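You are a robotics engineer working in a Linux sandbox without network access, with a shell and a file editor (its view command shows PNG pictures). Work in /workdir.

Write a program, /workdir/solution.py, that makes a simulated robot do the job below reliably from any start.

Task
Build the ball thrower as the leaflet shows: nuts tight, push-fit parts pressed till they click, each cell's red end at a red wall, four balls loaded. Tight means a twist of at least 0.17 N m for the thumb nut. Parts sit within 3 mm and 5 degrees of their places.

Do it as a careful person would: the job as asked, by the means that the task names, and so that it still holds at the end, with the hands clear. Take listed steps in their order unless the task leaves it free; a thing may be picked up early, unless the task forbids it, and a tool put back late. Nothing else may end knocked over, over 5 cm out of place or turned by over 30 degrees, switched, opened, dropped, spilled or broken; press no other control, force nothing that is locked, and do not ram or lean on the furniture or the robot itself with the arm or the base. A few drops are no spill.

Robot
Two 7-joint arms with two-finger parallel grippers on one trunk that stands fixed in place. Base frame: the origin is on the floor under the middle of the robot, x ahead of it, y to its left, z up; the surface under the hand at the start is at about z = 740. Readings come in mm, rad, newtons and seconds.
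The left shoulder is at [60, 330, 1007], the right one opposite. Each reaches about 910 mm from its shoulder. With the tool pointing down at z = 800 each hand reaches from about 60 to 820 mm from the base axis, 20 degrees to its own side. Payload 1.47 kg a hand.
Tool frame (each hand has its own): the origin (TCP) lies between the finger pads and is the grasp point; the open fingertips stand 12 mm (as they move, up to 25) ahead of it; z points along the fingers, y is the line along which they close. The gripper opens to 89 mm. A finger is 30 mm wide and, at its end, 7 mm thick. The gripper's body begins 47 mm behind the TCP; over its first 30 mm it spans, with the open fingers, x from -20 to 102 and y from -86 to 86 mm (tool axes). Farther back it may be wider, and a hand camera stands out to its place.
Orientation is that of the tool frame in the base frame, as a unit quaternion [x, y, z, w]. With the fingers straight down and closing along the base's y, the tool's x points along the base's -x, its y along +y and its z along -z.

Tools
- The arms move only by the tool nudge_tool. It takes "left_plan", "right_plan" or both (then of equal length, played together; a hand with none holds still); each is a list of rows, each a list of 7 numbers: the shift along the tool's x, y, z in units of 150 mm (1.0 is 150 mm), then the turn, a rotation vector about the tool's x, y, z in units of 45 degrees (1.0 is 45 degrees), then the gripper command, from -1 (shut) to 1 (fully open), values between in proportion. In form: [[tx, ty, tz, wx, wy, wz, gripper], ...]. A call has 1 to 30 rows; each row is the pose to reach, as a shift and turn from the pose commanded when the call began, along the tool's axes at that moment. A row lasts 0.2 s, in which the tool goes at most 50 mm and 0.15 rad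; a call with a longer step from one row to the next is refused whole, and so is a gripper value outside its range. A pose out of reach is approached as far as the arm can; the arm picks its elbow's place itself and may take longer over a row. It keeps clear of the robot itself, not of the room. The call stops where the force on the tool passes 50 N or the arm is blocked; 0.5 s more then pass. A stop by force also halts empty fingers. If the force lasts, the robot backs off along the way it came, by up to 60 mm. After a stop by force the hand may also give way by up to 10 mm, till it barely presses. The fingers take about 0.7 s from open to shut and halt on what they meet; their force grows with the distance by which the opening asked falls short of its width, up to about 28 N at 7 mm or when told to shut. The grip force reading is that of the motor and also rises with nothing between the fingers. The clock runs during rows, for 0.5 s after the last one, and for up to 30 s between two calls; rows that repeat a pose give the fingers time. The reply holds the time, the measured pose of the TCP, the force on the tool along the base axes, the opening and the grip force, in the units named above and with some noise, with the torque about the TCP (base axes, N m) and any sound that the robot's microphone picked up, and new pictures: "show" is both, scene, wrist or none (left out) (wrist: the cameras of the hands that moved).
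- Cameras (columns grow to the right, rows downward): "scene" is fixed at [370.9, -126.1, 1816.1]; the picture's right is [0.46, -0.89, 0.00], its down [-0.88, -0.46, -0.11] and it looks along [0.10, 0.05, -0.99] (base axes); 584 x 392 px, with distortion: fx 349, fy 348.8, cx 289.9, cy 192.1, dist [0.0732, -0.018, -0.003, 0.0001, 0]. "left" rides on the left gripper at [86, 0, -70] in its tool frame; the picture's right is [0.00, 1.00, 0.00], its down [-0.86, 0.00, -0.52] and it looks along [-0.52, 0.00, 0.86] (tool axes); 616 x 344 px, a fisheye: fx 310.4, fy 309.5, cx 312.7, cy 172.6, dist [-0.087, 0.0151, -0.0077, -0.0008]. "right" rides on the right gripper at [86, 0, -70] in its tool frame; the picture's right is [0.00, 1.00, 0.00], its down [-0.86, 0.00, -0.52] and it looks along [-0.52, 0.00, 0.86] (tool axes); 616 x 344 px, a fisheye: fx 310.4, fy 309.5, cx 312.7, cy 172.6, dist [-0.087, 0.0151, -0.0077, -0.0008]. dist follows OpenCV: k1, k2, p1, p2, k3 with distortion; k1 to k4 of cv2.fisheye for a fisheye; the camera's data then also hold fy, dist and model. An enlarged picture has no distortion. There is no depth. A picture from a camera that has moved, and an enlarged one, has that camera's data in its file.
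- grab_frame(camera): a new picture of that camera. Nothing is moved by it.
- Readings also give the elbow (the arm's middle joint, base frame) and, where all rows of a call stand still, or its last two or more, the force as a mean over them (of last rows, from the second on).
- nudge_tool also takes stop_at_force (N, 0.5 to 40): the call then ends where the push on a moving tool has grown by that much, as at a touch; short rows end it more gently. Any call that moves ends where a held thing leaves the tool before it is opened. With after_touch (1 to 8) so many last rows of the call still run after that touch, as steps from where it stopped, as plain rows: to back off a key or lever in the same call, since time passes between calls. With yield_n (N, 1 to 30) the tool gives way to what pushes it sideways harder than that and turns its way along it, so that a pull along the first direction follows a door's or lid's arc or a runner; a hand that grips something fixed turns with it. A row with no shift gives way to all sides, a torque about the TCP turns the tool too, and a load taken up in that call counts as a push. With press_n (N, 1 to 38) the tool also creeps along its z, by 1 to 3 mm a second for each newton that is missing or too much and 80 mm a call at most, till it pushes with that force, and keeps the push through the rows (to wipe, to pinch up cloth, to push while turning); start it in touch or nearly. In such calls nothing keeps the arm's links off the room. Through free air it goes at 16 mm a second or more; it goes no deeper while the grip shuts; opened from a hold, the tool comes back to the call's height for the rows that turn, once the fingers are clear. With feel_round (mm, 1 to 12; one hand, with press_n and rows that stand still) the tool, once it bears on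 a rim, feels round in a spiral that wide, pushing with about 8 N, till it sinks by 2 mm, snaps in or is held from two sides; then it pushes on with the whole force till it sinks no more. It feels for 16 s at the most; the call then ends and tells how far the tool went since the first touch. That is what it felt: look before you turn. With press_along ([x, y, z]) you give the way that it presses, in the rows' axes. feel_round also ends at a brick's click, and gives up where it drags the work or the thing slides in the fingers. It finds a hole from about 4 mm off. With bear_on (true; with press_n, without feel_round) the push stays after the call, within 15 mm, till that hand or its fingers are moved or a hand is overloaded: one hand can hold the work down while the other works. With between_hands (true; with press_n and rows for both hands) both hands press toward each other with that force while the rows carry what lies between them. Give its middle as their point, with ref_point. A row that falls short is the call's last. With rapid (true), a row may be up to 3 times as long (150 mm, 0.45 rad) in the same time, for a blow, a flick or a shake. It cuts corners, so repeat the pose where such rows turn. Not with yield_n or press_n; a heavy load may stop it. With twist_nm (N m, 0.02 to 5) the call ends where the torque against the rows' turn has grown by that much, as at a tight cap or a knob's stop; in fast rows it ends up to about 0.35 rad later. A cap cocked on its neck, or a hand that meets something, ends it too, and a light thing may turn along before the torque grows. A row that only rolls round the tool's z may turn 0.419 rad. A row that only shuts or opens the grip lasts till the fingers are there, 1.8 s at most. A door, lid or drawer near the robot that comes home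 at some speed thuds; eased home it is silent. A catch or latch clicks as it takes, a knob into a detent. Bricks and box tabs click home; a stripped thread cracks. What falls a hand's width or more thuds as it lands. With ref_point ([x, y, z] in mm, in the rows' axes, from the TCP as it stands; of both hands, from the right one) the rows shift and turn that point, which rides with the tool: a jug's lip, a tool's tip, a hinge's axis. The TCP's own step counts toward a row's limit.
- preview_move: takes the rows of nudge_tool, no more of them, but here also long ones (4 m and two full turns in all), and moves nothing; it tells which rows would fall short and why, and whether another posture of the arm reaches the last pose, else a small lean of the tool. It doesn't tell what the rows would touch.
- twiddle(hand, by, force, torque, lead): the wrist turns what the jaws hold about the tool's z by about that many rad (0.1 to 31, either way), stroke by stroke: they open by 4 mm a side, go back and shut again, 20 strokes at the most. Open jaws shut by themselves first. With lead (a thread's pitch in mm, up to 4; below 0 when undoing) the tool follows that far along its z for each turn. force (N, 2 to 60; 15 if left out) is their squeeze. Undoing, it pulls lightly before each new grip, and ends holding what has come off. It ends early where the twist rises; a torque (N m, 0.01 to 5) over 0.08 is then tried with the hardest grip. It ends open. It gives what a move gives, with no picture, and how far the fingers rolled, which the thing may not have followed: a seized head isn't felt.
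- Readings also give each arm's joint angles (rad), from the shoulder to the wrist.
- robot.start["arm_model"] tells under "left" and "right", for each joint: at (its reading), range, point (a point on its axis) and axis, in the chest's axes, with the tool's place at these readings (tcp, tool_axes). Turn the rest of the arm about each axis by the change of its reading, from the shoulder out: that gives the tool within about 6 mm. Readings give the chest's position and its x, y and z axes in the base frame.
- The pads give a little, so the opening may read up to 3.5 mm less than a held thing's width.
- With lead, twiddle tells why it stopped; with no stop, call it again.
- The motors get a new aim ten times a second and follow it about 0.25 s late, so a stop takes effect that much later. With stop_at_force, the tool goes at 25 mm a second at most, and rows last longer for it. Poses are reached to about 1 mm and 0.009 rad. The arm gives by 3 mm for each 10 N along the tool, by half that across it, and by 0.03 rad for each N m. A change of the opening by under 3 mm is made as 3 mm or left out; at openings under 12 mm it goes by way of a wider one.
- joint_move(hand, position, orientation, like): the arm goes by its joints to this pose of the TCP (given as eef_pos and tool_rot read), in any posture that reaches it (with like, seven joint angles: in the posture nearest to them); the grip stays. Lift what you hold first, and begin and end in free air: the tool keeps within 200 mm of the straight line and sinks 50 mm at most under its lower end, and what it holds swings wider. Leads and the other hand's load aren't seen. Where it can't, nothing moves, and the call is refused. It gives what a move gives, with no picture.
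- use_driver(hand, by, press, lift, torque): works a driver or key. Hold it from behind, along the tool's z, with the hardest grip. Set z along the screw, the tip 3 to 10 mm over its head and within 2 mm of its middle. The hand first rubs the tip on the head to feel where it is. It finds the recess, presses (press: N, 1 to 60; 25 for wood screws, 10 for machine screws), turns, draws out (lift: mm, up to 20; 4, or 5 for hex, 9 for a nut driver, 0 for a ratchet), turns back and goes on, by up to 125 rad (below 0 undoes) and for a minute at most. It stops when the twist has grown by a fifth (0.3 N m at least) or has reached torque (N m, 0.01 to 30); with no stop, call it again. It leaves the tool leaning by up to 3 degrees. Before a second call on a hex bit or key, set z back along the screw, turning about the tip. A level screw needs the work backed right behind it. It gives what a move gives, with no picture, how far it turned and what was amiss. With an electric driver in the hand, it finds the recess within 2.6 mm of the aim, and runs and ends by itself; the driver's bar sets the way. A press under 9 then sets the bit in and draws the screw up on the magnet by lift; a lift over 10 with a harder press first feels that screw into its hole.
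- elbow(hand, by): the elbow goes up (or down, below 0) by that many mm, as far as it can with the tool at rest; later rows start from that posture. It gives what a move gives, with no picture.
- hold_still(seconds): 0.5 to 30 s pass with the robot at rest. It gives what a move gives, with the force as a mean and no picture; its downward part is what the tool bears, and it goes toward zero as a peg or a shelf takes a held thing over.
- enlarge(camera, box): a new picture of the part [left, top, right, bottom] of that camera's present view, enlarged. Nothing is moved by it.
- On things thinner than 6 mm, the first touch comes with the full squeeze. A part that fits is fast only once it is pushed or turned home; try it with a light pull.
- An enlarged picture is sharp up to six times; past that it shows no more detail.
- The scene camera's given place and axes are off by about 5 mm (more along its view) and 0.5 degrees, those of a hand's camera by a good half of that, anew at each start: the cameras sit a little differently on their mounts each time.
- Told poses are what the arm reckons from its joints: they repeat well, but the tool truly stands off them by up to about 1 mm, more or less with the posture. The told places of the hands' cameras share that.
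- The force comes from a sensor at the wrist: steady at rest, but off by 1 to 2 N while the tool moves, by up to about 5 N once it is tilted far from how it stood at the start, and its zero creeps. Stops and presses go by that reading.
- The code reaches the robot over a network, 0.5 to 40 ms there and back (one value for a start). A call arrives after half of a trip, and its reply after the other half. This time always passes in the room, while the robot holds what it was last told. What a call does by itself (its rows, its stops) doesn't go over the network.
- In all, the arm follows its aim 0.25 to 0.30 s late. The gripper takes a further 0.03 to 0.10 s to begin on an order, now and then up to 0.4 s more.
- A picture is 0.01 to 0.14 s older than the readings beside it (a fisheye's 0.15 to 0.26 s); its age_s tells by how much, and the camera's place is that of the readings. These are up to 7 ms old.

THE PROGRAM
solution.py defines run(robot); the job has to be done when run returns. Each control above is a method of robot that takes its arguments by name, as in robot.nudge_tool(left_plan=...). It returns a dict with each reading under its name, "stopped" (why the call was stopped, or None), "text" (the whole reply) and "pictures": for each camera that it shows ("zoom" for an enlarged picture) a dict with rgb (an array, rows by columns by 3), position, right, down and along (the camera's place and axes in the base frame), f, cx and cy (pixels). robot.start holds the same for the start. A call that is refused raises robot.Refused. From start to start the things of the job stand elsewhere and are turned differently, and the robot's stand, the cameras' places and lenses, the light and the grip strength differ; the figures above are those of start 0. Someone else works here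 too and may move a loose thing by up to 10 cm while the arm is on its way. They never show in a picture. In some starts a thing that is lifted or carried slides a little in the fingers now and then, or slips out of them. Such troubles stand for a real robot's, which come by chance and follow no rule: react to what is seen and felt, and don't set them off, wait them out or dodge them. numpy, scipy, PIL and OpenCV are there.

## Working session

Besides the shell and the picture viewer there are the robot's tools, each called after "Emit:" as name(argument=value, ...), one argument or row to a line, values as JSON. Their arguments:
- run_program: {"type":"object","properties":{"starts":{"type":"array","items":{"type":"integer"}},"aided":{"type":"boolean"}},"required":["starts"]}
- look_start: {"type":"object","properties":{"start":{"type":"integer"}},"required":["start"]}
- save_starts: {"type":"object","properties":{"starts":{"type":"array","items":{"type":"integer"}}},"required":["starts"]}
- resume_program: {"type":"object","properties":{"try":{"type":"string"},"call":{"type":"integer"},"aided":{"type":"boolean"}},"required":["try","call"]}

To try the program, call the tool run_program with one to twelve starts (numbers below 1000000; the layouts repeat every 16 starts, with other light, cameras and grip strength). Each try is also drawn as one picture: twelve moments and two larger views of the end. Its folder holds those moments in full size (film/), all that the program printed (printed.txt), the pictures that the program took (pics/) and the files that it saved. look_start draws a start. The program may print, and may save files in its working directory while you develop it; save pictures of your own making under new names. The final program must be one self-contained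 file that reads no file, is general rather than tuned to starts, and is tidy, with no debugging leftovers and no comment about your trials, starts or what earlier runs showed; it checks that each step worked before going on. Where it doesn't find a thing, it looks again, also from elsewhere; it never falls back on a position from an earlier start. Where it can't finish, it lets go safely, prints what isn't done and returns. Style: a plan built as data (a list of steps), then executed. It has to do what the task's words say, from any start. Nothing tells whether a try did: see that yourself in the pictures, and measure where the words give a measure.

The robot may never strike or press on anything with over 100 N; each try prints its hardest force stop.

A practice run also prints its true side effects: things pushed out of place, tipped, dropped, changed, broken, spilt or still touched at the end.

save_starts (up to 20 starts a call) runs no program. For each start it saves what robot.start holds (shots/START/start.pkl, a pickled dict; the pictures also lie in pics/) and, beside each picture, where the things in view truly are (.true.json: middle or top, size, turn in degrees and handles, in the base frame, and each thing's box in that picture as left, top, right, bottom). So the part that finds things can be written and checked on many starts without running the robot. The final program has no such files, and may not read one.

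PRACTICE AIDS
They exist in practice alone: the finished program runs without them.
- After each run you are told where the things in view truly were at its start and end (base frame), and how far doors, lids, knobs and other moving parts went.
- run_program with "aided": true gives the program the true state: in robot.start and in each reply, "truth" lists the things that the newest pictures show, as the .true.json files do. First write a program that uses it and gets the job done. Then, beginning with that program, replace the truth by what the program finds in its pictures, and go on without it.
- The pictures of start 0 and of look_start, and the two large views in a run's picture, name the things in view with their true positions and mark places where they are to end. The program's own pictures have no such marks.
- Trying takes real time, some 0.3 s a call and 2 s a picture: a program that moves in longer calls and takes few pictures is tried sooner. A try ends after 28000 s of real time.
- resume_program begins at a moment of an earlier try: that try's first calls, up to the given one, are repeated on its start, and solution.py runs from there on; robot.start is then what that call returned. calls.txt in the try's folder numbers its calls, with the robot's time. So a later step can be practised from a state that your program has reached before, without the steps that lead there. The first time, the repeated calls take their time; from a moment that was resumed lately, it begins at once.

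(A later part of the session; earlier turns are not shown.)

```bash
cd /workdir && cat src/40_arm.py src/50_bench.py
```

```text
# ---------------------------------------------------------------- the arms

FULL_OPENING = 88.8
CAMERA = Pose((86, 0, -70), turn(Y, -31.13) @ turn(Z, 90))


class Trouble(Exception):
    """A step did not go as planned."""


def down(yaw=0.0, pitch=0.0):
    """The tool pointing down: at yaw 0 its camera is on the robot's side; a pitch below 0 leans the fingers away."""
    return turn(Z, yaw) @ np.diag([-1.0, 1.0, -1.0]) @ turn(Y, pitch)


def lean_and_yaw(R):
    """Splits a tool's orientation into its lean from straight down (a rotation vector) and its yaw."""
    lean = unit(np.cross(-Z, R[:, 2])) * np.radians(angle_between(-Z, R[:, 2]))
    upright = Rotation.from_rotvec(-lean).as_matrix() @ R
    return lean, float(np.degrees(np.arctan2(-upright[1, 0], -upright[0, 0])))


class Arm:
    """One arm with its gripper and camera. aim is the pose that it was last told to keep."""

    def __init__(self, robot, side, readings):
        self.robot, self.side, self.readings = robot, side, readings
        self.sign = 1 if side == "left" else -1
        self.model = {key: np.array(value) for key, value in readings["arm_model"][side].items()}
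        self.chest = Pose(readings["chest position"], np.transpose(readings["chest axes"]))
        self.shoulder = self.chest(self.model["point"][0])
        self.aim, self.opening = self.pose, min(self.width, FULL_OPENING)
        self.mount, self.calibrated, self.lens = Pose(), False, View(readings["pictures"][side])
        self.green = self.lens.mat
        self.heard = ""

    @property
    def pose(self):
        return Pose(self.readings[self.side + "_eef_pos"],
                    Rotation.from_quat(self.readings[self.side + "_tool_rot"]).as_matrix())

    @property
    def width(self):
        return self.readings[self.side + "_grip_width"]

    @property
    def angles(self):
        return self.readings[self.side + "_joint angles"]

    @property
    def twist(self):
        """The torque about the tool's z."""
        return float(self.readings[self.side + "_moment"] @ self.pose.R[:, 2])

    def call(self, name, **arguments):
        reply = getattr(self.robot, name)(**arguments)
        self.readings.update(reply)
        self.heard += reply["text"]
        return reply

    def posture(self, tool):
        """At poses of the tool: the distance from shoulder to wrist, the wrist's bend and its wind (0 to 360)."""
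        along = tool.R[..., 2]
        heel = forearm = tool.p - 247 * along - self.shoulder
        for _ in range(3):
            out = unit(forearm - along * dot(forearm, along)[..., None])
            wrist = heel - 76 * out
            stretch = np.linalg.norm(wrist, axis=-1, keepdims=True)
            dip = np.arccos(np.minimum(1, (351.2 ** 2 + stretch ** 2 - 297.6 ** 2) / (2 * 351.2 * stretch))) + 0.22
            forearm = np.cos(dip) * wrist + np.sin(dip) * stretch * unit(wrist * wrist[..., 2:] - Z * stretch ** 2)
        wind = np.degrees(np.arctan2(dot(out, tool.R[..., 1]), -dot(out, tool.R[..., 0])))
        return stretch[..., 0], angle_between(forearm, along), (-self.sign * wind) % 360

    def strain(self, tool):
        """How awkward these poses are for the arm; infinite where they are out of reach."""
        stretch, bend, wind = self.posture(tool)
        possible = (230 < stretch) & (stretch < 636) & (14 < bend) & (bend < 165) & (8 < wind) & (wind < 345)
        near_limits = np.maximum([(stretch - 620) / 10, (25 - bend) / 10, (35 - wind) / 8], 0).sum(0)
        return np.where(possible, stretch / 300 + abs(wind - 70) / 150 + near_limits, np.inf)

    def upright_angles(self, tool):
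        """The joint angles that reach that pose with the elbow straight above the line from shoulder to wrist."""
        way, goal = tool.p - self.shoulder, self.chest.inverse() * tool
        angles = np.array([-self.sign * np.arctan2(way[1], way[0]), 0.3, 0, 1.7, 0, 1.2,
                           np.radians(self.posture(tool)[2]) - np.pi])
        for _ in range(25):
            link, points, axes = Pose(), [], []
            for point, axis, angle in zip(self.model["point"], self.model["axis"], angles - self.model["at"]):
                points.append(link(point))
                axes.append(link.R @ axis)
                link = link * Pose().changed(np.r_[0, 0, 0, axis * angle], point)
            tcp = link * Pose(self.model["tcp"], self.model["tool_axes"].T)
            miss = np.r_[(goal.p - tcp.p) / 300, Rotation.from_matrix(goal.R @ tcp.R.T).as_rotvec()]
            slopes = np.hstack([np.cross(axes, tcp.p - points) / 300, axes]).T * [1, 1, 0, 1, 1, 1, 1]
            angles += np.clip(slopes.T @ np.linalg.solve(slopes @ slopes.T + 0.003 * np.eye(6), miss), -0.3, 0.3)
        return angles

    def swing(self, goal):
        """Goes by the joints, which also sets the elbow upright again."""
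        self.call("joint_move", hand=self.side, position=goal.p.tolist(), like=self.upright_angles(goal).tolist(),
                  orientation=Rotation.from_matrix(goal.R).as_quat().tolist())
        self.aim = self.pose

    def play(self, poses, **options):
        """One call of nudge_tool through these poses."""
        back, grip = self.aim.inverse(), float(np.clip(2 * self.opening / FULL_OPENING - 1, -1, 1))
        rows = [[*(back(pose.p) / 150), *(Rotation.from_matrix(back.R @ pose.R).as_rotvec() * 4 / np.pi), grip]
                for pose in poses]
        reply = self.call("nudge_tool", **{self.side + "_plan": np.array(rows).tolist()}, **options)
        off, askew = poses[-1].gap(self.pose)
        if reply["stopped"] or "press_n" in options or off > 6 or askew > 3:
            self.aim = self.pose
        else:
            self.aim = poses[-1].blend(self.pose, 0.4)
        return reply

    def move(self, *corners, pace=45.0, rest=0, **options):
        """Straight lines through the corners, pace mm a row; rest: rows to stand still at the end."""
        poses = [self.aim]
        for corner in corners:
            last = poses[-1]
            far, angle = last.gap(corner)
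            count = max(1, int(np.ceil(max(far / pace, angle / 8))))
            poses += [last.blend(corner, (k + 1) / count) for k in range(count)]
        poses = poses[1:] + poses[-1:] * rest
        while poses:
            count = next((k for k, pose in enumerate(poses[:30]) if self.aim.gap(pose)[1] > 165), 30)
            reply = self.play(poses[:count], **options)
            poses = [] if reply["stopped"] else poses[count:]
        return reply

    def go(self, *corners, **options):
        """A move through free air, which has to arrive."""
        reply = self.move(*corners, **options)
        off, askew = corners[-1].gap(self.pose)
        if reply["stopped"] or off > 6 or askew > 3:
            raise Trouble(f"the {self.side} hand did not arrive ({reply['stopped'] or 'out of reach'})")

    def sweep(self, start, goal):
        """Corners from one pose to another that turn the wrist the way round that stays within its range."""
        (lean0, yaw0), (lean1, yaw1) = lean_and_yaw(start.R), lean_and_yaw(goal.R)
        wound = np.degrees(self.angles[6]) + 180
        change = self.sign * (self.posture(goal)[2] - wound)
        change += wrap(yaw1 - yaw0 - change)
        count = int(abs(change) / 60) + 1
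        return [Pose(start.p + share * (goal.p - start.p),
                     Rotation.from_rotvec(lean0 + share * (lean1 - lean0)).as_matrix() @ down(yaw0 + share * change))
                for share in np.arange(1, count + 1) / count]

    def roll_room(self):
        """How far (rad) the wrist can still roll backward and forward."""
        wound = -self.sign * self.angles[6]
        return -2.8 - wound, 2.8 - wound

    def roll(self, angle, sink=0.0, pace=0.41, **options):
        """Rolls the tool about its z (rad) while it sinks along it."""
        count = int(abs(angle) / pace) + 1
        shares = np.arange(1, count + 1) / count
        return self.play([self.aim * Pose(share * sink * Z, turn(Z, np.degrees(share * angle))) for share in shares],
                         **options)

    def grip(self, opening):
        self.opening = opening
        aim = self.aim
        self.play([aim])
        self.aim = aim

    @property
    def fingers(self):
        return hand_shape(round(self.width), False), self.pose

    def calibrate(self, view):
        """Finds the open fingers in a picture, which tells where the camera truly sits."""
        view.camera = view.told
        tool = view.told * CAMERA.inverse()
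        seen, support = fit(view, hand_shape(FULL_OPENING, False), tool, (3, 3, 3, 0.3, 0.3, 0.3), reach=9, axes=tool.R)
        if support > 0.4:
            self.mount, self.calibrated = Pose((tool.p - seen.p) @ view.told.R), True
        view.camera = view.told * self.mount

    def look(self):
        view = View(self.call("grab_frame", camera=self.side)["pictures"][self.side], self.mount, self.green)
        self.green = view.mat
        return view

    def look_at(self, points):
        """An enlarged picture that holds these points."""
        pixels = self.lens.project(points, self.pose * CAMERA * self.mount)
        pixels = np.clip(pixels, 0, self.lens.size)
        size = np.clip(np.ptp(pixels, axis=0), 90, 300)
        low = np.clip((pixels.min(0) + pixels.max(0) - size) / 2, 0, self.lens.size - size)
        reply = self.call("enlarge", camera=self.side, box=[int(edge) for edge in (*low, *(low + size))])
        return View(reply["pictures"]["zoom"], self.mount, self.green)


# ---------------------------------------------------------------- what is on the bench

@dataclass(eq=False)
class Thing:
    kind: Kind
    state: str = "lost"    # lost, loose, held or fitted
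    pose: Pose = None      # where it was last seen
    flat: bool = True      # whether it lies flat on the mat
    step: Step = None      # the step that it is fitted for
    home: bool = False     # whether it has clicked, or is tight

    @property
    def solid(self):
        return self.kind.shape, self.pose

    @property
    def middle(self):
        return self.pose(self.kind.shape.middle)

    def corners(self, margin=0.0):
        return self.pose(self.kind.shape.corners(margin))


@dataclass
class Sighting:
    """A part's pose as a picture shows it."""
    kind: Kind
    pose: Pose
    flat: bool
    support: float    # the share of its edges that the picture bears out
    match: float      # the share of its skin that has the right colour
    in_view: float    # the share of its skin that is neither hidden nor outside the picture

    @property
    def merit(self):
        return (self.support + 0.5 * self.match + 0.08 * self.flat) * min(1, 0.3 + self.in_view)

    @property
    def likely(self):
        return self.support > 0.62 * self.kind.usual and self.match > 0.55 and self.in_view > 0.2

    @property
    def sure(self):
        return self.likely and self.support > 0.82 * self.kind.usual


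class Bench:
    """The mat and the kit, as far as they have been seen."""

    def __init__(self):
        self.base = Thing(BASE)
        self.things = [self.base] + [Thing(step.kind) for step in PLAN]
        self.levels, self.floor = [], np.stack(np.meshgrid(np.arange(150, 1000, 4.0), np.arange(-800, 800, 4.0)), -1)
        self.bare = np.zeros(self.floor.shape[:2], bool)
        self.mat = self.mat_size = None

    @property
    def level(self):
        """The height of the mat's top."""
        return float(np.median(self.levels)) if self.levels else TABLE + 5

    @property
    def grid(self):
        return np.dstack([self.floor, np.full(self.bare.shape, self.level)])

    def those(self, *states, kind=None):
        return [thing for thing in self.things if thing.state in states and kind in (None, thing.kind)]

    def solids(self, *but):
        return [thing.solid for thing in self.those("loose", "fitted") if thing not in but]

    def missing(self):
        return [kind for kind in KINDS if self.those("lost", kind=kind)]

    # ---- the mat

    def note_mat(self, view):
        """Notes where the bare mat shows, and the oblong that all of it fills: its x runs to the right, its y away."""
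        grid = self.grid
        green = view.sample(view.gains, grid, MAT) * (unit(view.camera.p - grid)[..., 2] > 0.4) > 0.5
        self.bare |= cv2.morphologyEx(green.astype(np.uint8), cv2.MORPH_OPEN, np.ones((3, 3))) > 0
        count, patches, stats, _ = cv2.connectedComponentsWithStats(cv2.dilate(self.bare.astype(np.uint8), np.ones((5, 5))))
        if count > 1:
            cells = self.floor[(patches == 1 + stats[1:, cv2.CC_STAT_AREA].argmax()) & self.bare]
            middle, size, heading = cv2.minAreaRect(cells.astype(np.float32))
            self.mat = Pose((*middle, self.level), turn(Z, wrap(heading + 90 * (size[0] > size[1]), 180) - 90))
            self.mat_size = np.array([max(size), min(size)])

    def off_mat(self, points):
        return (abs(self.mat.inverse()(points)[..., :2]) - self.mat_size / 2).max(-1)

    def into_leaflet(self, points):
        """How far the points reach into the room behind the mat, where the leaflet leans."""
        _, back, up = np.moveaxis(self.mat.inverse()(points), -1, 0)
        return back - self.mat_size[1] / 2 - 25 - 0.25 * up

    def fresh_gains(self, view, solids):
        """The view's gains for what is not known yet; wood counts only within the mat, for the table is wooden too."""
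        corners = np.array([(-1, -1), (1, -1), (1, 1), (-1, 1), (-1, -1)]) * self.mat_size / 2
        rim = np.vstack([np.linspace([*a, 0], [*b, 0], 40) for a, b in zip(corners, corners[1:])])
        within = cv2.fillPoly(np.zeros(view.size[::-1], np.uint8),
                              [np.clip(view.project(self.mat(rim)), -3000, 3000).astype(np.int32)], 1)
        gains = unexplained(view, solids)
        gains[WOOD][within == 0] = -0.5
        return gains

    def free_spots(self, part):
        """Bare places on the mat with room for the part and for the fingers."""
        taken = ~self.bare
        for thing in self.those("loose", "fitted"):
            if thing is not part:
                local = thing.pose.inverse()(np.dstack([self.floor, np.full(taken.shape, thing.middle[2])]))
                taken |= ((local > thing.kind.shape.low - 5) & (local < thing.kind.shape.high + 5)).all(-1)
        room = 4 * cv2.distanceTransform((~taken).astype(np.uint8), cv2.DIST_L2, 5)
        spots = []
        while room.max() > part.kind.shape.radius + 8 and len(spots) < 10:
            spots.append(self.grid.reshape(-1, 3)[room.argmax()])
            room[np.linalg.norm(self.floor - spots[-1][:2], axis=-1) < 50] = 0
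        return spots

    # ---- the base

    def thrower(self, *but):
        return Assembly([(BASE.shape, Pose())] + [(thing.kind.shape, self.base.pose.inverse() * thing.pose)
                                                   for thing in self.those("fitted") if thing not in but])

    def set_base(self, seen):
        """Puts the base, and with it all that is fitted, level on the mat where it was seen."""
        self.levels.append(seen.p[2])
        pose = Pose((*seen.p[:2], self.level), turn(Z, seen.heading))
        for thing in self.those("fitted"):
            thing.pose = pose * self.base.pose.inverse() * thing.pose
        for thing in self.those("loose"):
            thing.pose = thing.pose.raised(self.level - self.base.pose.p[2]) if self.base.pose else thing.pose
        self.base.pose, self.base.state = pose, "loose"

    def measure_base(self, view, others, *but):
        """The base's pose as this picture shows it; others: solids that are in the way."""
        others = others + self.solids(self.base, *self.those("fitted"), *but)
        for spread, reach in (((2, 2, 1, 0.2, 0.2, 0.5), 4), ((8, 8, 1, 0.2, 0.2, 3), 14)):
            seen, support = fit(view, self.thrower(*but), self.base.pose, spread, others, reach)
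            if support > 0.3:
                self.set_base(seen)
                return seen
        self.base.state = "lost"
        raise Trouble("the base is not where it was")

    # ---- the loose parts

    def measure(self, view, kind, guess, others, doubt=3.0):
        """Fits a loose part, both as lying flat on the mat and as propped up."""
        tries = [(guess, (doubt, doubt, doubt, 3, 3, 5), False)]
        flat = laid_flat(kind, guess, view.camera.p, self.level)
        if flat:
            tries.append((flat, (doubt, doubt, 0.1 if self.levels else 4, 0.1, 0.1, 5), True))
        sightings = []
        for pose, spread, flat in tries:
            pose, support = fit(view, self.thrower() if kind is BASE else kind.shape, pose, spread, others, doubt + 2)
            sightings.append(Sighting(kind, pose, flat, support, *agreement(view, kind.shape, pose, others)))
        return max(sightings, key=lambda sighting: sighting.merit)

    def identify(self, view, kind, guess, turns, others):
        """The best reading of an enlarged picture as a part of that kind, somewhere near the guess."""
        gains, ticks = self.fresh_gains(view, others), np.linspace(-1, 1, 41) * kind.shape.radius
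        near = guess(kind.coloured) + np.stack(np.meshgrid(ticks, ticks, [0]), -1).reshape(-1, 3)
        guesses = [guess]
        for spot in colour_spots(view, gains, kind, near, 1):
            guesses += [pose for _, pose in colour_poses(view, gains, kind, spot, turns, self.tops(spot))[:2 + len(turns)]]
            if len(turns) > 1:
                guesses += [pose for _, pose in colour_poses(view, gains, kind, spot, turns, self.tops(spot), True)[:2]]
        best = self.best_of(view, kind, guesses, others)
        if kind.period == 360 and abs(best.pose.R[2, 2]) > 0.9 and best.match > 0.5 and best.support < 0.95 * kind.usual:
            spins = range(0, 360, 20 if kind is FEEDER else 180)
            best = self.best_of(view, kind, [best.pose * Pose(R=turn(Z, spin)) for spin in spins], others)
        return best

    def best_of(self, view, kind, guesses, others):
        return max((self.measure(view, kind, guess, others, 3 + kind.shape.radius / 25) for guess in guesses),
                   key=lambda sighting: sighting.merit)

    def tops(self, spot):
        """The heights at which something may lie there."""
        if self.base.state == "loose" and (abs(self.base.pose.inverse()(spot)[:2]) < BASE.shape.high[:2] + 15).all():
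            return [self.level, self.level + DECK]
        return [self.level if self.off_mat(spot) < 10 else TABLE]

    def forget_gone(self, view, fingers):
        """Gives up the loose things that the picture plainly shows are no longer in their places."""
        for thing in self.those("loose"):
            steep = unit(view.camera.p - thing.middle)[2] > 0.6
            if thing is not self.base and steep and view.scale(thing.middle) * thing.kind.shape.radius > 14:
                match, in_view = agreement(view, *thing.solid, [fingers, *self.solids(thing)])
                if in_view > 0.7 and match < 0.25:
                    thing.state = "lost"

    def discover(self, arm, view, tumbled):
        """Looks for the missing things in the arm's wide picture, and checks each find in an enlarged one."""
        for kind in self.missing():
            turns = rests(kind)[:None if tumbled and kind is not BASE else 1]
            others = [arm.fingers, *self.solids(*(self.those("fitted") if kind is BASE else ()))]
            gains, sightings = self.fresh_gains(view, others), []
            grid = self.grid.reshape(-1, 3) + (0 if tumbled else kind.coloured[2]) * Z
            grid = grid[(unit(view.camera.p - grid)[:, 2] > 0.66) & (self.into_leaflet(grid) < 10)
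                        & (self.off_mat(grid) < (300 if tumbled else 40))]
            for spot in colour_spots(view, gains, kind, grid, len(self.those("lost", kind=kind)) + 2):
                share, guess = colour_poses(view, gains, kind, spot, turns, self.tops(spot))[0]
                if share > 0.15 and sum(each.sure for each in sightings) < len(self.those("lost", kind=kind)):
                    found = [(kind.shape, each.pose) for each in sightings if each.sure]
                    if clearance(guess(kind.shape.middle)[None], found) > 3:
                        close = arm.look_at(guess(kind.shape.corners(10)))
                        sightings.append(self.identify(close, kind, guess, turns, others + found))
            for sighting in sorted(sightings, key=lambda each: -each.merit):
                self.adopt(sighting)

    def adopt(self, sighting):
        kind, middle = sighting.kind, sighting.pose(sighting.kind.shape.middle)
        lost = self.those("lost", kind=kind)
        if not (lost and sighting.likely and sighting.in_view > 0.65):
            return
        if kind is BASE:
            self.set_base(sighting.pose)
        elif clearance(middle[None], self.solids()) > 1:
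            thing = min(lost, key=lambda thing: np.linalg.norm(thing.middle - middle) if thing.pose else np.inf)
            thing.state, thing.pose, thing.flat = "loose", sighting.pose, sighting.flat
```

```bash
cd /workdir && cat src/55_moves.py src/60_work.py dev/x_log.py dev/x6.py dev/t17.py
```

```text
# ---------------------------------------------------------------- choosing poses and ways for the hands

def cheapest(costs, surcharge, tries=24):
    """The least cost and its index, once surcharge(index) is added; that is worked out only where it matters."""
    best = (np.inf, None)
    for place in np.argsort(costs, axis=None)[:tries]:
        index = np.unravel_index(place, costs.shape)
        if costs[index] >= best[0]:
            break
        best = min(best, (costs[index] + surcharge(index), index), key=lambda option: option[0])
    return best


@functools.lru_cache(maxsize=None)
def holds(kind, count):
    """The ways to hold a part by its first grips: the tool's poses in its frame, their widths and their costs."""
    found = []
    for (order, grip), flip, pitch, aside in itertools.product(
            enumerate(kind.grips[:count]), (0, 180) if kind.period == 360 else (0,), range(-180, 180, 10), (0, -5, 5, -9, 9)):
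        R = down(grip.spin + flip, pitch)
        for rank, depth in enumerate(grip.depths):
            pose = Pose(grip.point + R @ [aside, 0, depth - finger_reach(grip.width)], R)
            found.append((pose, grip.width, 0.5 * order + 0.8 * rank + abs(aside) / 8))
    poses, widths, costs = zip(*found)
    return Pose.stack(poses), np.array(widths), np.array(costs)


@dataclass
class Grasp:
    """A way to carry a part from the pose source to the pose target; hold is the tool's pose in the part's frame."""
    cost: float = np.inf
    arm: Arm = None
    hold: Pose = None
    width: float = 0
    source: Pose = None
    target: Pose = None

    @property
    def lean(self):
        """How far the tool leans at the target (degrees)."""
        return angle_between((self.target * self.hold).R[:, 2], -Z)


class Planner:
    def __init__(self, bench, arms):
        self.bench, self.arms = bench, arms

    def crowding(self, tool, openings, solids):
        """How tight the room is for the hand on its way down to that pose; infinite if it would touch something."""
        bench = self.bench
        points = np.vstack([tool(hand_shape(round(opening)).points) for opening in openings])
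        near_leaflet = max(0, bench.into_leaflet(points[::5]).max())
        points = points[points[:, 2] < bench.level + 250]
        room = clearance(np.vstack([points, points[::3] + 20 * Z, points[::3] + 45 * Z]), solids)
        return np.inf if room < 0.6 else 3 / room - 3 / 8 + near_leaflet / 8

    def effort(self, arm, tools, widths, rise):
        """What it costs the arm to stand at these poses and that far above them, with the fingers widths apart."""
        lean, roll = angle_between(tools.R[..., 2], -Z), abs(tools.R[..., 2, 1])
        lowest = (tools.p[..., 2] + tools.R[..., 2, 2] * (finger_reach(widths) - 0.6)
                  - 15 * abs(tools.R[..., 2, 0]) - (widths / 2 + 6) * roll)
        possible = (lean < 56) & (roll < 0.3) & (lowest > self.bench.level + 1)
        strain = np.full(lean.shape, np.inf)
        strain[possible] = np.maximum(arm.strain(tools[possible]), arm.strain(tools[possible].raised(rise)))
        return strain + lean / 15 + 5 * roll

    def grasp(self, part, pose, targets, rise, grips=None, afterwards=None):
        """The best way to take the part from that pose to one of the targets, which it has to come down on from rise.

        grips: how many of its grips may serve; afterwards: what each target costs later on.
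        """
        kind, solids = part.kind, self.bench.solids(part)
        hold, widths, own = holds(kind, grips)
        sources = Pose.stack(kind.likenesses(Pose(pose.p) if kind is BALL else pose))
        picks = np.array([self.effort(arm, sources[None] * hold[:, None], widths[:, None], 45) for arm in self.arms])
        usable = np.isfinite(picks).any((0, 2))
        if not (usable.any() and targets):
            return Grasp()
        hold, widths, own, picks = hold[usable], widths[usable], own[usable], picks[:, usable]
        ends = Pose.stack([each for target in targets for each in kind.likenesses(target)])
        puts = np.array([self.effort(arm, ends[None] * hold[:, None], widths[:, None], rise) for arm in self.arms])
        puts += 0 if afterwards is None else np.repeat(afterwards, len(ends.p) // len(targets))
        least, chosen = own + picks.min(-1) + puts.min(-1), {}

        def surcharge(index):
            held, width = hold[index[1]], widths[index[1]]
            if clearance(held(hand_shape(round(width + 3)).points), [(kind.shape, Pose())]) < 0.5:
                return np.inf
            pick, source = cheapest(picks[index], lambda k: self.crowding(sources[k] * held, (width, width + 14), solids))
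            if source is None:
                return np.inf
            put, end = cheapest(puts[index], lambda k: self.crowding(ends[k] * held, (width, width + 8), solids))
            chosen[index] = source, end
            return own[index[1]] + pick + put - least[index]

        cost, index = cheapest(least, surcharge, 150)
        if index is None:
            return Grasp()
        source, end = chosen[index]
        return Grasp(cost, self.arms[index[0]], hold[index[1]], widths[index[1]], sources[source], ends[end])

    def relay(self, part, fitter):
        """A grasp that sets the part down on the mat: where the fitter can take it, or else at least nearer to upright."""
        kind, spots = part.kind, self.bench.free_spots(part)
        for R in sorted(rests(kind), key=kind.tilt):
            if kind.tilt(R) > max(1, kind.tilt(part.pose.R) - 40):
                break
            yaws = range(0, 360, 30) if kind.period or abs(R[2, 2]) < 0.9 else [0]
            targets = [resting(kind.shape, turn(Z, yaw) @ R, spot, self.bench.level) for spot in spots for yaw in yaws]
            afterwards = None if kind.tilt(R) > 1 else [
                self.effort(fitter.arm, Pose.stack(kind.likenesses(target)) * fitter.hold, fitter.width, 45).min()
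                for target in targets]
            grasp = self.grasp(part, part.pose, targets, 20, afterwards=afterwards)
            if grasp.arm:
                return grasp
        return Grasp()

    def next_move(self, step, patient):
        """The part to take for that step, the grasp, and whether that brings it to its seat.

        If patient, it would rather be set down and taken afresh than be fitted with a leaning hand.
        """
        seat, rise = self.bench.base.pose * step.seat, step.entry + 12
        parts = sorted(self.bench.those("loose", kind=step.kind), key=lambda part: step.kind.tilt(part.pose.R))
        part, direct = min(((part, self.grasp(part, part.pose, [seat], rise, 1)) for part in parts),
                           key=lambda option: option[1].cost)
        if not direct.arm or patient and direct.lean > 15 and step.kind is not BALL:
            fitter = self.grasp(part, seat.raised(rise), [seat], rise, 1)
            if fitter.arm and not (direct.arm and direct.lean < fitter.lean + 15):
                relay = self.relay(part, fitter)
                if relay.arm:
                    return part, relay, False
        if not direct.arm:
            part.state = "lost"
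            raise Trouble(f"neither hand can take the {step.kind.name} to its seat")
        return part, direct, True

    def stand(self, tools, opening, solids, arms=None, costs=0.0):
        """The best arm and the best of the poses for a hand to stand at."""
        arms = arms or self.arms
        efforts = np.array([arm.strain(tools) + costs for arm in arms])
        _, index = cheapest(efforts, lambda index: self.crowding(tools[index[1:]], (opening,), solids), 60)
        if index is None:
            raise Trouble("neither hand can get there")
        return arms[index[0]], tools[index[1:]]

    def viewpoint(self, point, distance, avoid=(), arms=None):
        """An arm and a pose from which its camera sees the point well, from another side than the cameras to avoid."""
        sight = CAMERA.p + distance * np.array([-0.326, 0, 0.946])
        turns = [down(yaw, pitch) for yaw in range(0, 360, 15) for pitch in (-30, -15, 0, 15, 30)]
        tools = Pose.stack([Pose(point - R @ sight, R) for R in turns])
        rays = unit(tools.R @ (sight - CAMERA.p))
        costs = angle_between(rays, -Z) / 40 + angle_between(tools.R[..., 2], -Z) / 40
        for eye in avoid:
            costs = costs + np.maximum(0, 30 - angle_between(rays, point - eye)) / 10
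        return self.stand(tools, FULL_OPENING, self.bench.solids(), arms, costs)

    def route(self, arm, goal, load=None):
        """Corners of a way up, over everything and down to the goal. load: a held shape and its pose in the tool's frame."""
        start, body = arm.aim, hand_shape(round(arm.opening)).points[::5]
        if load:
            body = np.vstack([body, load[1](load[0].points[::7])])
        way = [start, *arm.sweep(start, goal)]
        count = int(max(start.gap(goal)[0] / 25, 4 * len(way)) / (len(way) - 1)) + 1
        way = [start] + [a.blend(b, (k + 1) / count) for a, b in zip(way, way[1:]) for k in range(count)]
        bodies = np.array([pose(body) for pose in way])
        lifts = np.maximum(0, self.bench.level + 35 - bodies[..., 2].min(1))
        for thing in self.bench.things:
            if thing.pose and thing.state != "held":
                low, high = thing.corners().min(0), thing.corners().max(0)
                over = ((bodies[..., :2] > low[:2] - 25) & (bodies[..., :2] < high[:2] + 25)).all(-1)
                lifts = np.maximum(lifts, np.where(over, high[2] + 18 - bodies[..., 2], 0).max(1))
        heights = lifts + [pose.p[2] for pose in way]
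        for a, b in itertools.combinations(range(len(way)), 2):
            heights[a:b + 1] = np.maximum(heights[a:b + 1], np.linspace(heights[a], heights[b], b - a + 1))
        way = [pose.raised(height - pose.p[2]) for pose, height in zip(way, heights)]
        rise = way[:1] * 2 if heights[0] > start.p[2] + 1 else []
        fall = [way[-1], goal] if heights[-1] > goal.p[2] + 1 else []
        return rise + way[1:] + fall


# ---------------------------------------------------------------- the work

class Builder:
    def __init__(self, robot):
        readings = dict(robot.start)
        self.arms = [Arm(robot, side, readings) for side in ("left", "right")]
        self.bench = Bench()
        self.planner = Planner(self.bench, self.arms)

    # ---- moving about

    def park(self, arm):
        goal = Pose(arm.shoulder + [300, -30 if arm.sign > 0 else 0, 0], down(45 * arm.sign))
        if arm.aim.gap(goal)[0] > 10:
            arm.opening = FULL_OPENING
            if arm.aim.p[2] < goal.p[2] - 40 or self.bench.those("fitted"):
                arm.move(*self.planner.route(arm, goal))
            arm.swing(goal)

    def travel(self, arm, goal, load=None):
        self.park(self.arms[arm.sign > 0])
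        if abs(arm.angles[2]) > 0.45 and not load:
            opening = arm.opening
            self.park(arm)
            arm.opening = opening
        arm.go(*self.planner.route(arm, goal, load), rest=2)

    # ---- looking about

    def look_round(self, arm, tumbled):
        view = arm.look()
        if not arm.calibrated:
            arm.calibrate(view)
        self.bench.note_mat(view)
        self.bench.forget_gone(view, arm.fingers)
        self.bench.discover(arm, view, tumbled)

    def search(self, places, tumbled, enough):
        """Looks at one place after another, each a point and the distance to see it from, till enough() is true."""
        eyes = []
        for point, distance in places:
            if enough():
                return
            try:
                arm, tool = self.planner.viewpoint(point, distance, [eye for at, eye in eyes if np.allclose(at, point)])
            except Trouble:
                continue
            arm.opening = FULL_OPENING
            self.travel(arm, tool)
            eyes.append((point, tool(CAMERA.p)))
            self.look_round(arm, tumbled)

    def mat_points(self, xs, ys):
        return [self.bench.mat([*(self.bench.mat_size / 2 * (x, y)), 0]) for y in ys for x in xs]

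    def survey(self):
        """Finds the mat, and on it the base and all the parts."""
        bench = self.bench
        for arm in self.arms:
            arm.calibrate(arm.lens)
            bench.note_mat(arm.lens)
            self.park(arm)
            bench.note_mat(arm.look())
        if bench.mat is None:
            raise Trouble("the mat is nowhere to be seen")
        places = [(point, 340) for point in self.mat_points((0, -0.6, 0.6), (0,))]
        places += [(point, 270) for point in self.mat_points((0.6, 0, -0.6), (-0.5, 0.5))]
        self.search(places, False, lambda: not bench.missing())


import pickle, time, base64, os, json
_log=open('log.txt','w'); _say=print
def log(*a): _log.write(' '.join(str(x) for x in a)+'\n'); _log.flush()
def print(*a): log('PRINT',*a); _say(*a)
np.set_printoptions(precision=2, suppress=True, linewidth=200)
def rel(a,b):
    return np.r_[b.inverse()(a.p),np.degrees(Rotation.from_matrix(b.R.T@a.R).as_rotvec())]
CALLS=[0]; NOW=[0.]; VERBOSE=False
def wrapm(cls,name,after=None,before=None):
    old=getattr(cls,name)
    def new(self,*a,**k):
        if before: before(self,*a,**k)
        t=time.process_time(); r=old(self,*a,**k)
        if after: after(self,r,time.process_time()-t,*a,**k)
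        return r
    setattr(cls,name,new)
def _called(self,r,t,name,**a):
    CALLS[0]+=1; NOW[0]=r.get('time_s',NOW[0])
    if name not in('grab_frame','enlarge'):
        extra={k:v for k,v in a.items() if not k.endswith('_plan') and k not in('press_along','like','position','orientation')}
        lines=[l for l in r['text'].split('\n') if not l.startswith(('left_','right_','time_s','chest')) and 'joints allow' not in l]
        if extra or r['stopped'] or VERBOSE or lines: log(f"     #{CALLS[0]} [{r['time_s']:.1f}] {name.replace('nudge_tool','')} {extra} p {self.pose.p} F {np.array(r[self.side+'_wrist_force'])} M {np.array(r[self.side+'_moment'])} w {self.width} |",' / '.join(lines).replace('the force on the tool changed by as much as was asked; the commanded pose now lies on the row\'s line, as far along as the tool got','touch')[:300])
wrapm(Arm,'call',_called)
def _tag(self,v,t,*a): v.n=CALLS[0]; pickle.dump((self.side,self.mount.p,self.green,(self.pose.p,self.pose.R),self.width),open(f'v{v.n:03d}.pk','wb'))
wrapm(Arm,'look',_tag); wrapm(Arm,'look_at',_tag)
def overlay(name,v,things,occ=()):
    im=(255*(v.rgb/255.)**0.65).astype(np.uint8).copy()
    for (sh,po),col in zip(things,[(255,0,255),(0,255,255),(255,255,0)]*9):
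        P,T=edge_points(v,sh,po,[t for t in things if t[1] is not po]+list(occ),3000)
        for q in v.project(po(P)): cv2.circle(im,tuple((q*16).astype(int)),13,col,-1,cv2.LINE_AA,4)
    cv2.imwrite(name+'.jpg',im[::-1,::-1,::-1])
def kit(b,p): return b.base.pose.inverse()(p) if b.base.pose else p
def _ident(self,s,t,view,kind,guess,turns,others):
    log(f'   #{view.n} identify {kind.name} at {kit(self,s.pose.p)} up {s.pose.R[2]} sup {s.support:.2f} match {s.match:.2f} flat {s.flat} sure {s.sure} cpu {t:.1f}')
    overlay(f'o{view.n:03d}_{kind.name.split()[-1]}',view,[(kind.shape,s.pose)],others)
wrapm(Bench,'identify',_ident)
_fg=Bench.forget_gone
def _forget(self,view,f):
    before=self.those('loose'); _fg(self,view,f)
    for t in before:
        if t.state=='lost': log(f'   #{view.n} GONE',t.kind.name,kit(self,t.pose.p))
Bench.forget_gone=_forget
wrapm(Bench,'discover',lambda self,r,t,arm,view,tumbled:log(f'  #{view.n} [{NOW[0]}] looked round {arm.side} eye {kit(self,view.camera.p)} missing',[k.name for k in self.missing()],f'cpu {t:.1f} level {self.level:.1f}'))
def run(robot):
    b=Builder(robot); b.survey()
    log([ (a.calibrated,a.mount.p) for a in b.arms],b.bench.mat.p,b.bench.mat.heading,b.bench.mat_size)
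    for t in b.bench.things: log(t.kind.name,t.state,t.flat,None if t.pose is None else (kit(b.bench,t.pose.p),t.pose.R[2],round(t.pose.heading-b.bench.base.pose.heading,1)))
    log('base',b.bench.base.pose.p,b.bench.base.pose.heading)
exec(open('/workdir/dev/t14.py').read())
class Fake:
    def __init__(s,st): s.start=st
def world(s):
    st=pickle.load(open(f'/workdir/shots/{s}/start.pkl','rb')); b=Builder(Fake(st)); be=b.bench; tr=truth(s); be.levels=[748.]
    be.mat=tr[0][1]*Pose((0,52,0)); be.mat_size=np.array([820.,320]); be.bare=be.off_mat(be.grid)<0
    for k,p in tr: t=be.those('lost',kind=k)[0]; t.state='loose'; t.pose=p
    return b
if __name__=='x' and len(sys.argv)>1 and sys.argv[0].endswith('t17.py'):
  for s in map(int,sys.argv[1:]):
    b=world(s); be=b.bench; out=[]; T=0
    for step in PLAN:
        for n in range(4):
            t=time.time()
            try: part,g,direct=b.planner.next_move(step,n<2)
            except Trouble as e: out.append('FAIL '+step.name); break
            T=max(T,time.time()-t); part.pose=g.target
            out.append(f"{step.kind.name.split()[-1][:3]}{g.arm.side[0].upper()}{g.cost:.1f}"+(f'/{g.lean:.0f}' if g.lean>1 else '')+('' if direct else '>'+str(be.base.pose.inverse()(g.target.p)[:2].round().astype(int))))
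            if direct: part.state='fitted'; break
    print(s,*out,f'max {T:.1f}s')
```

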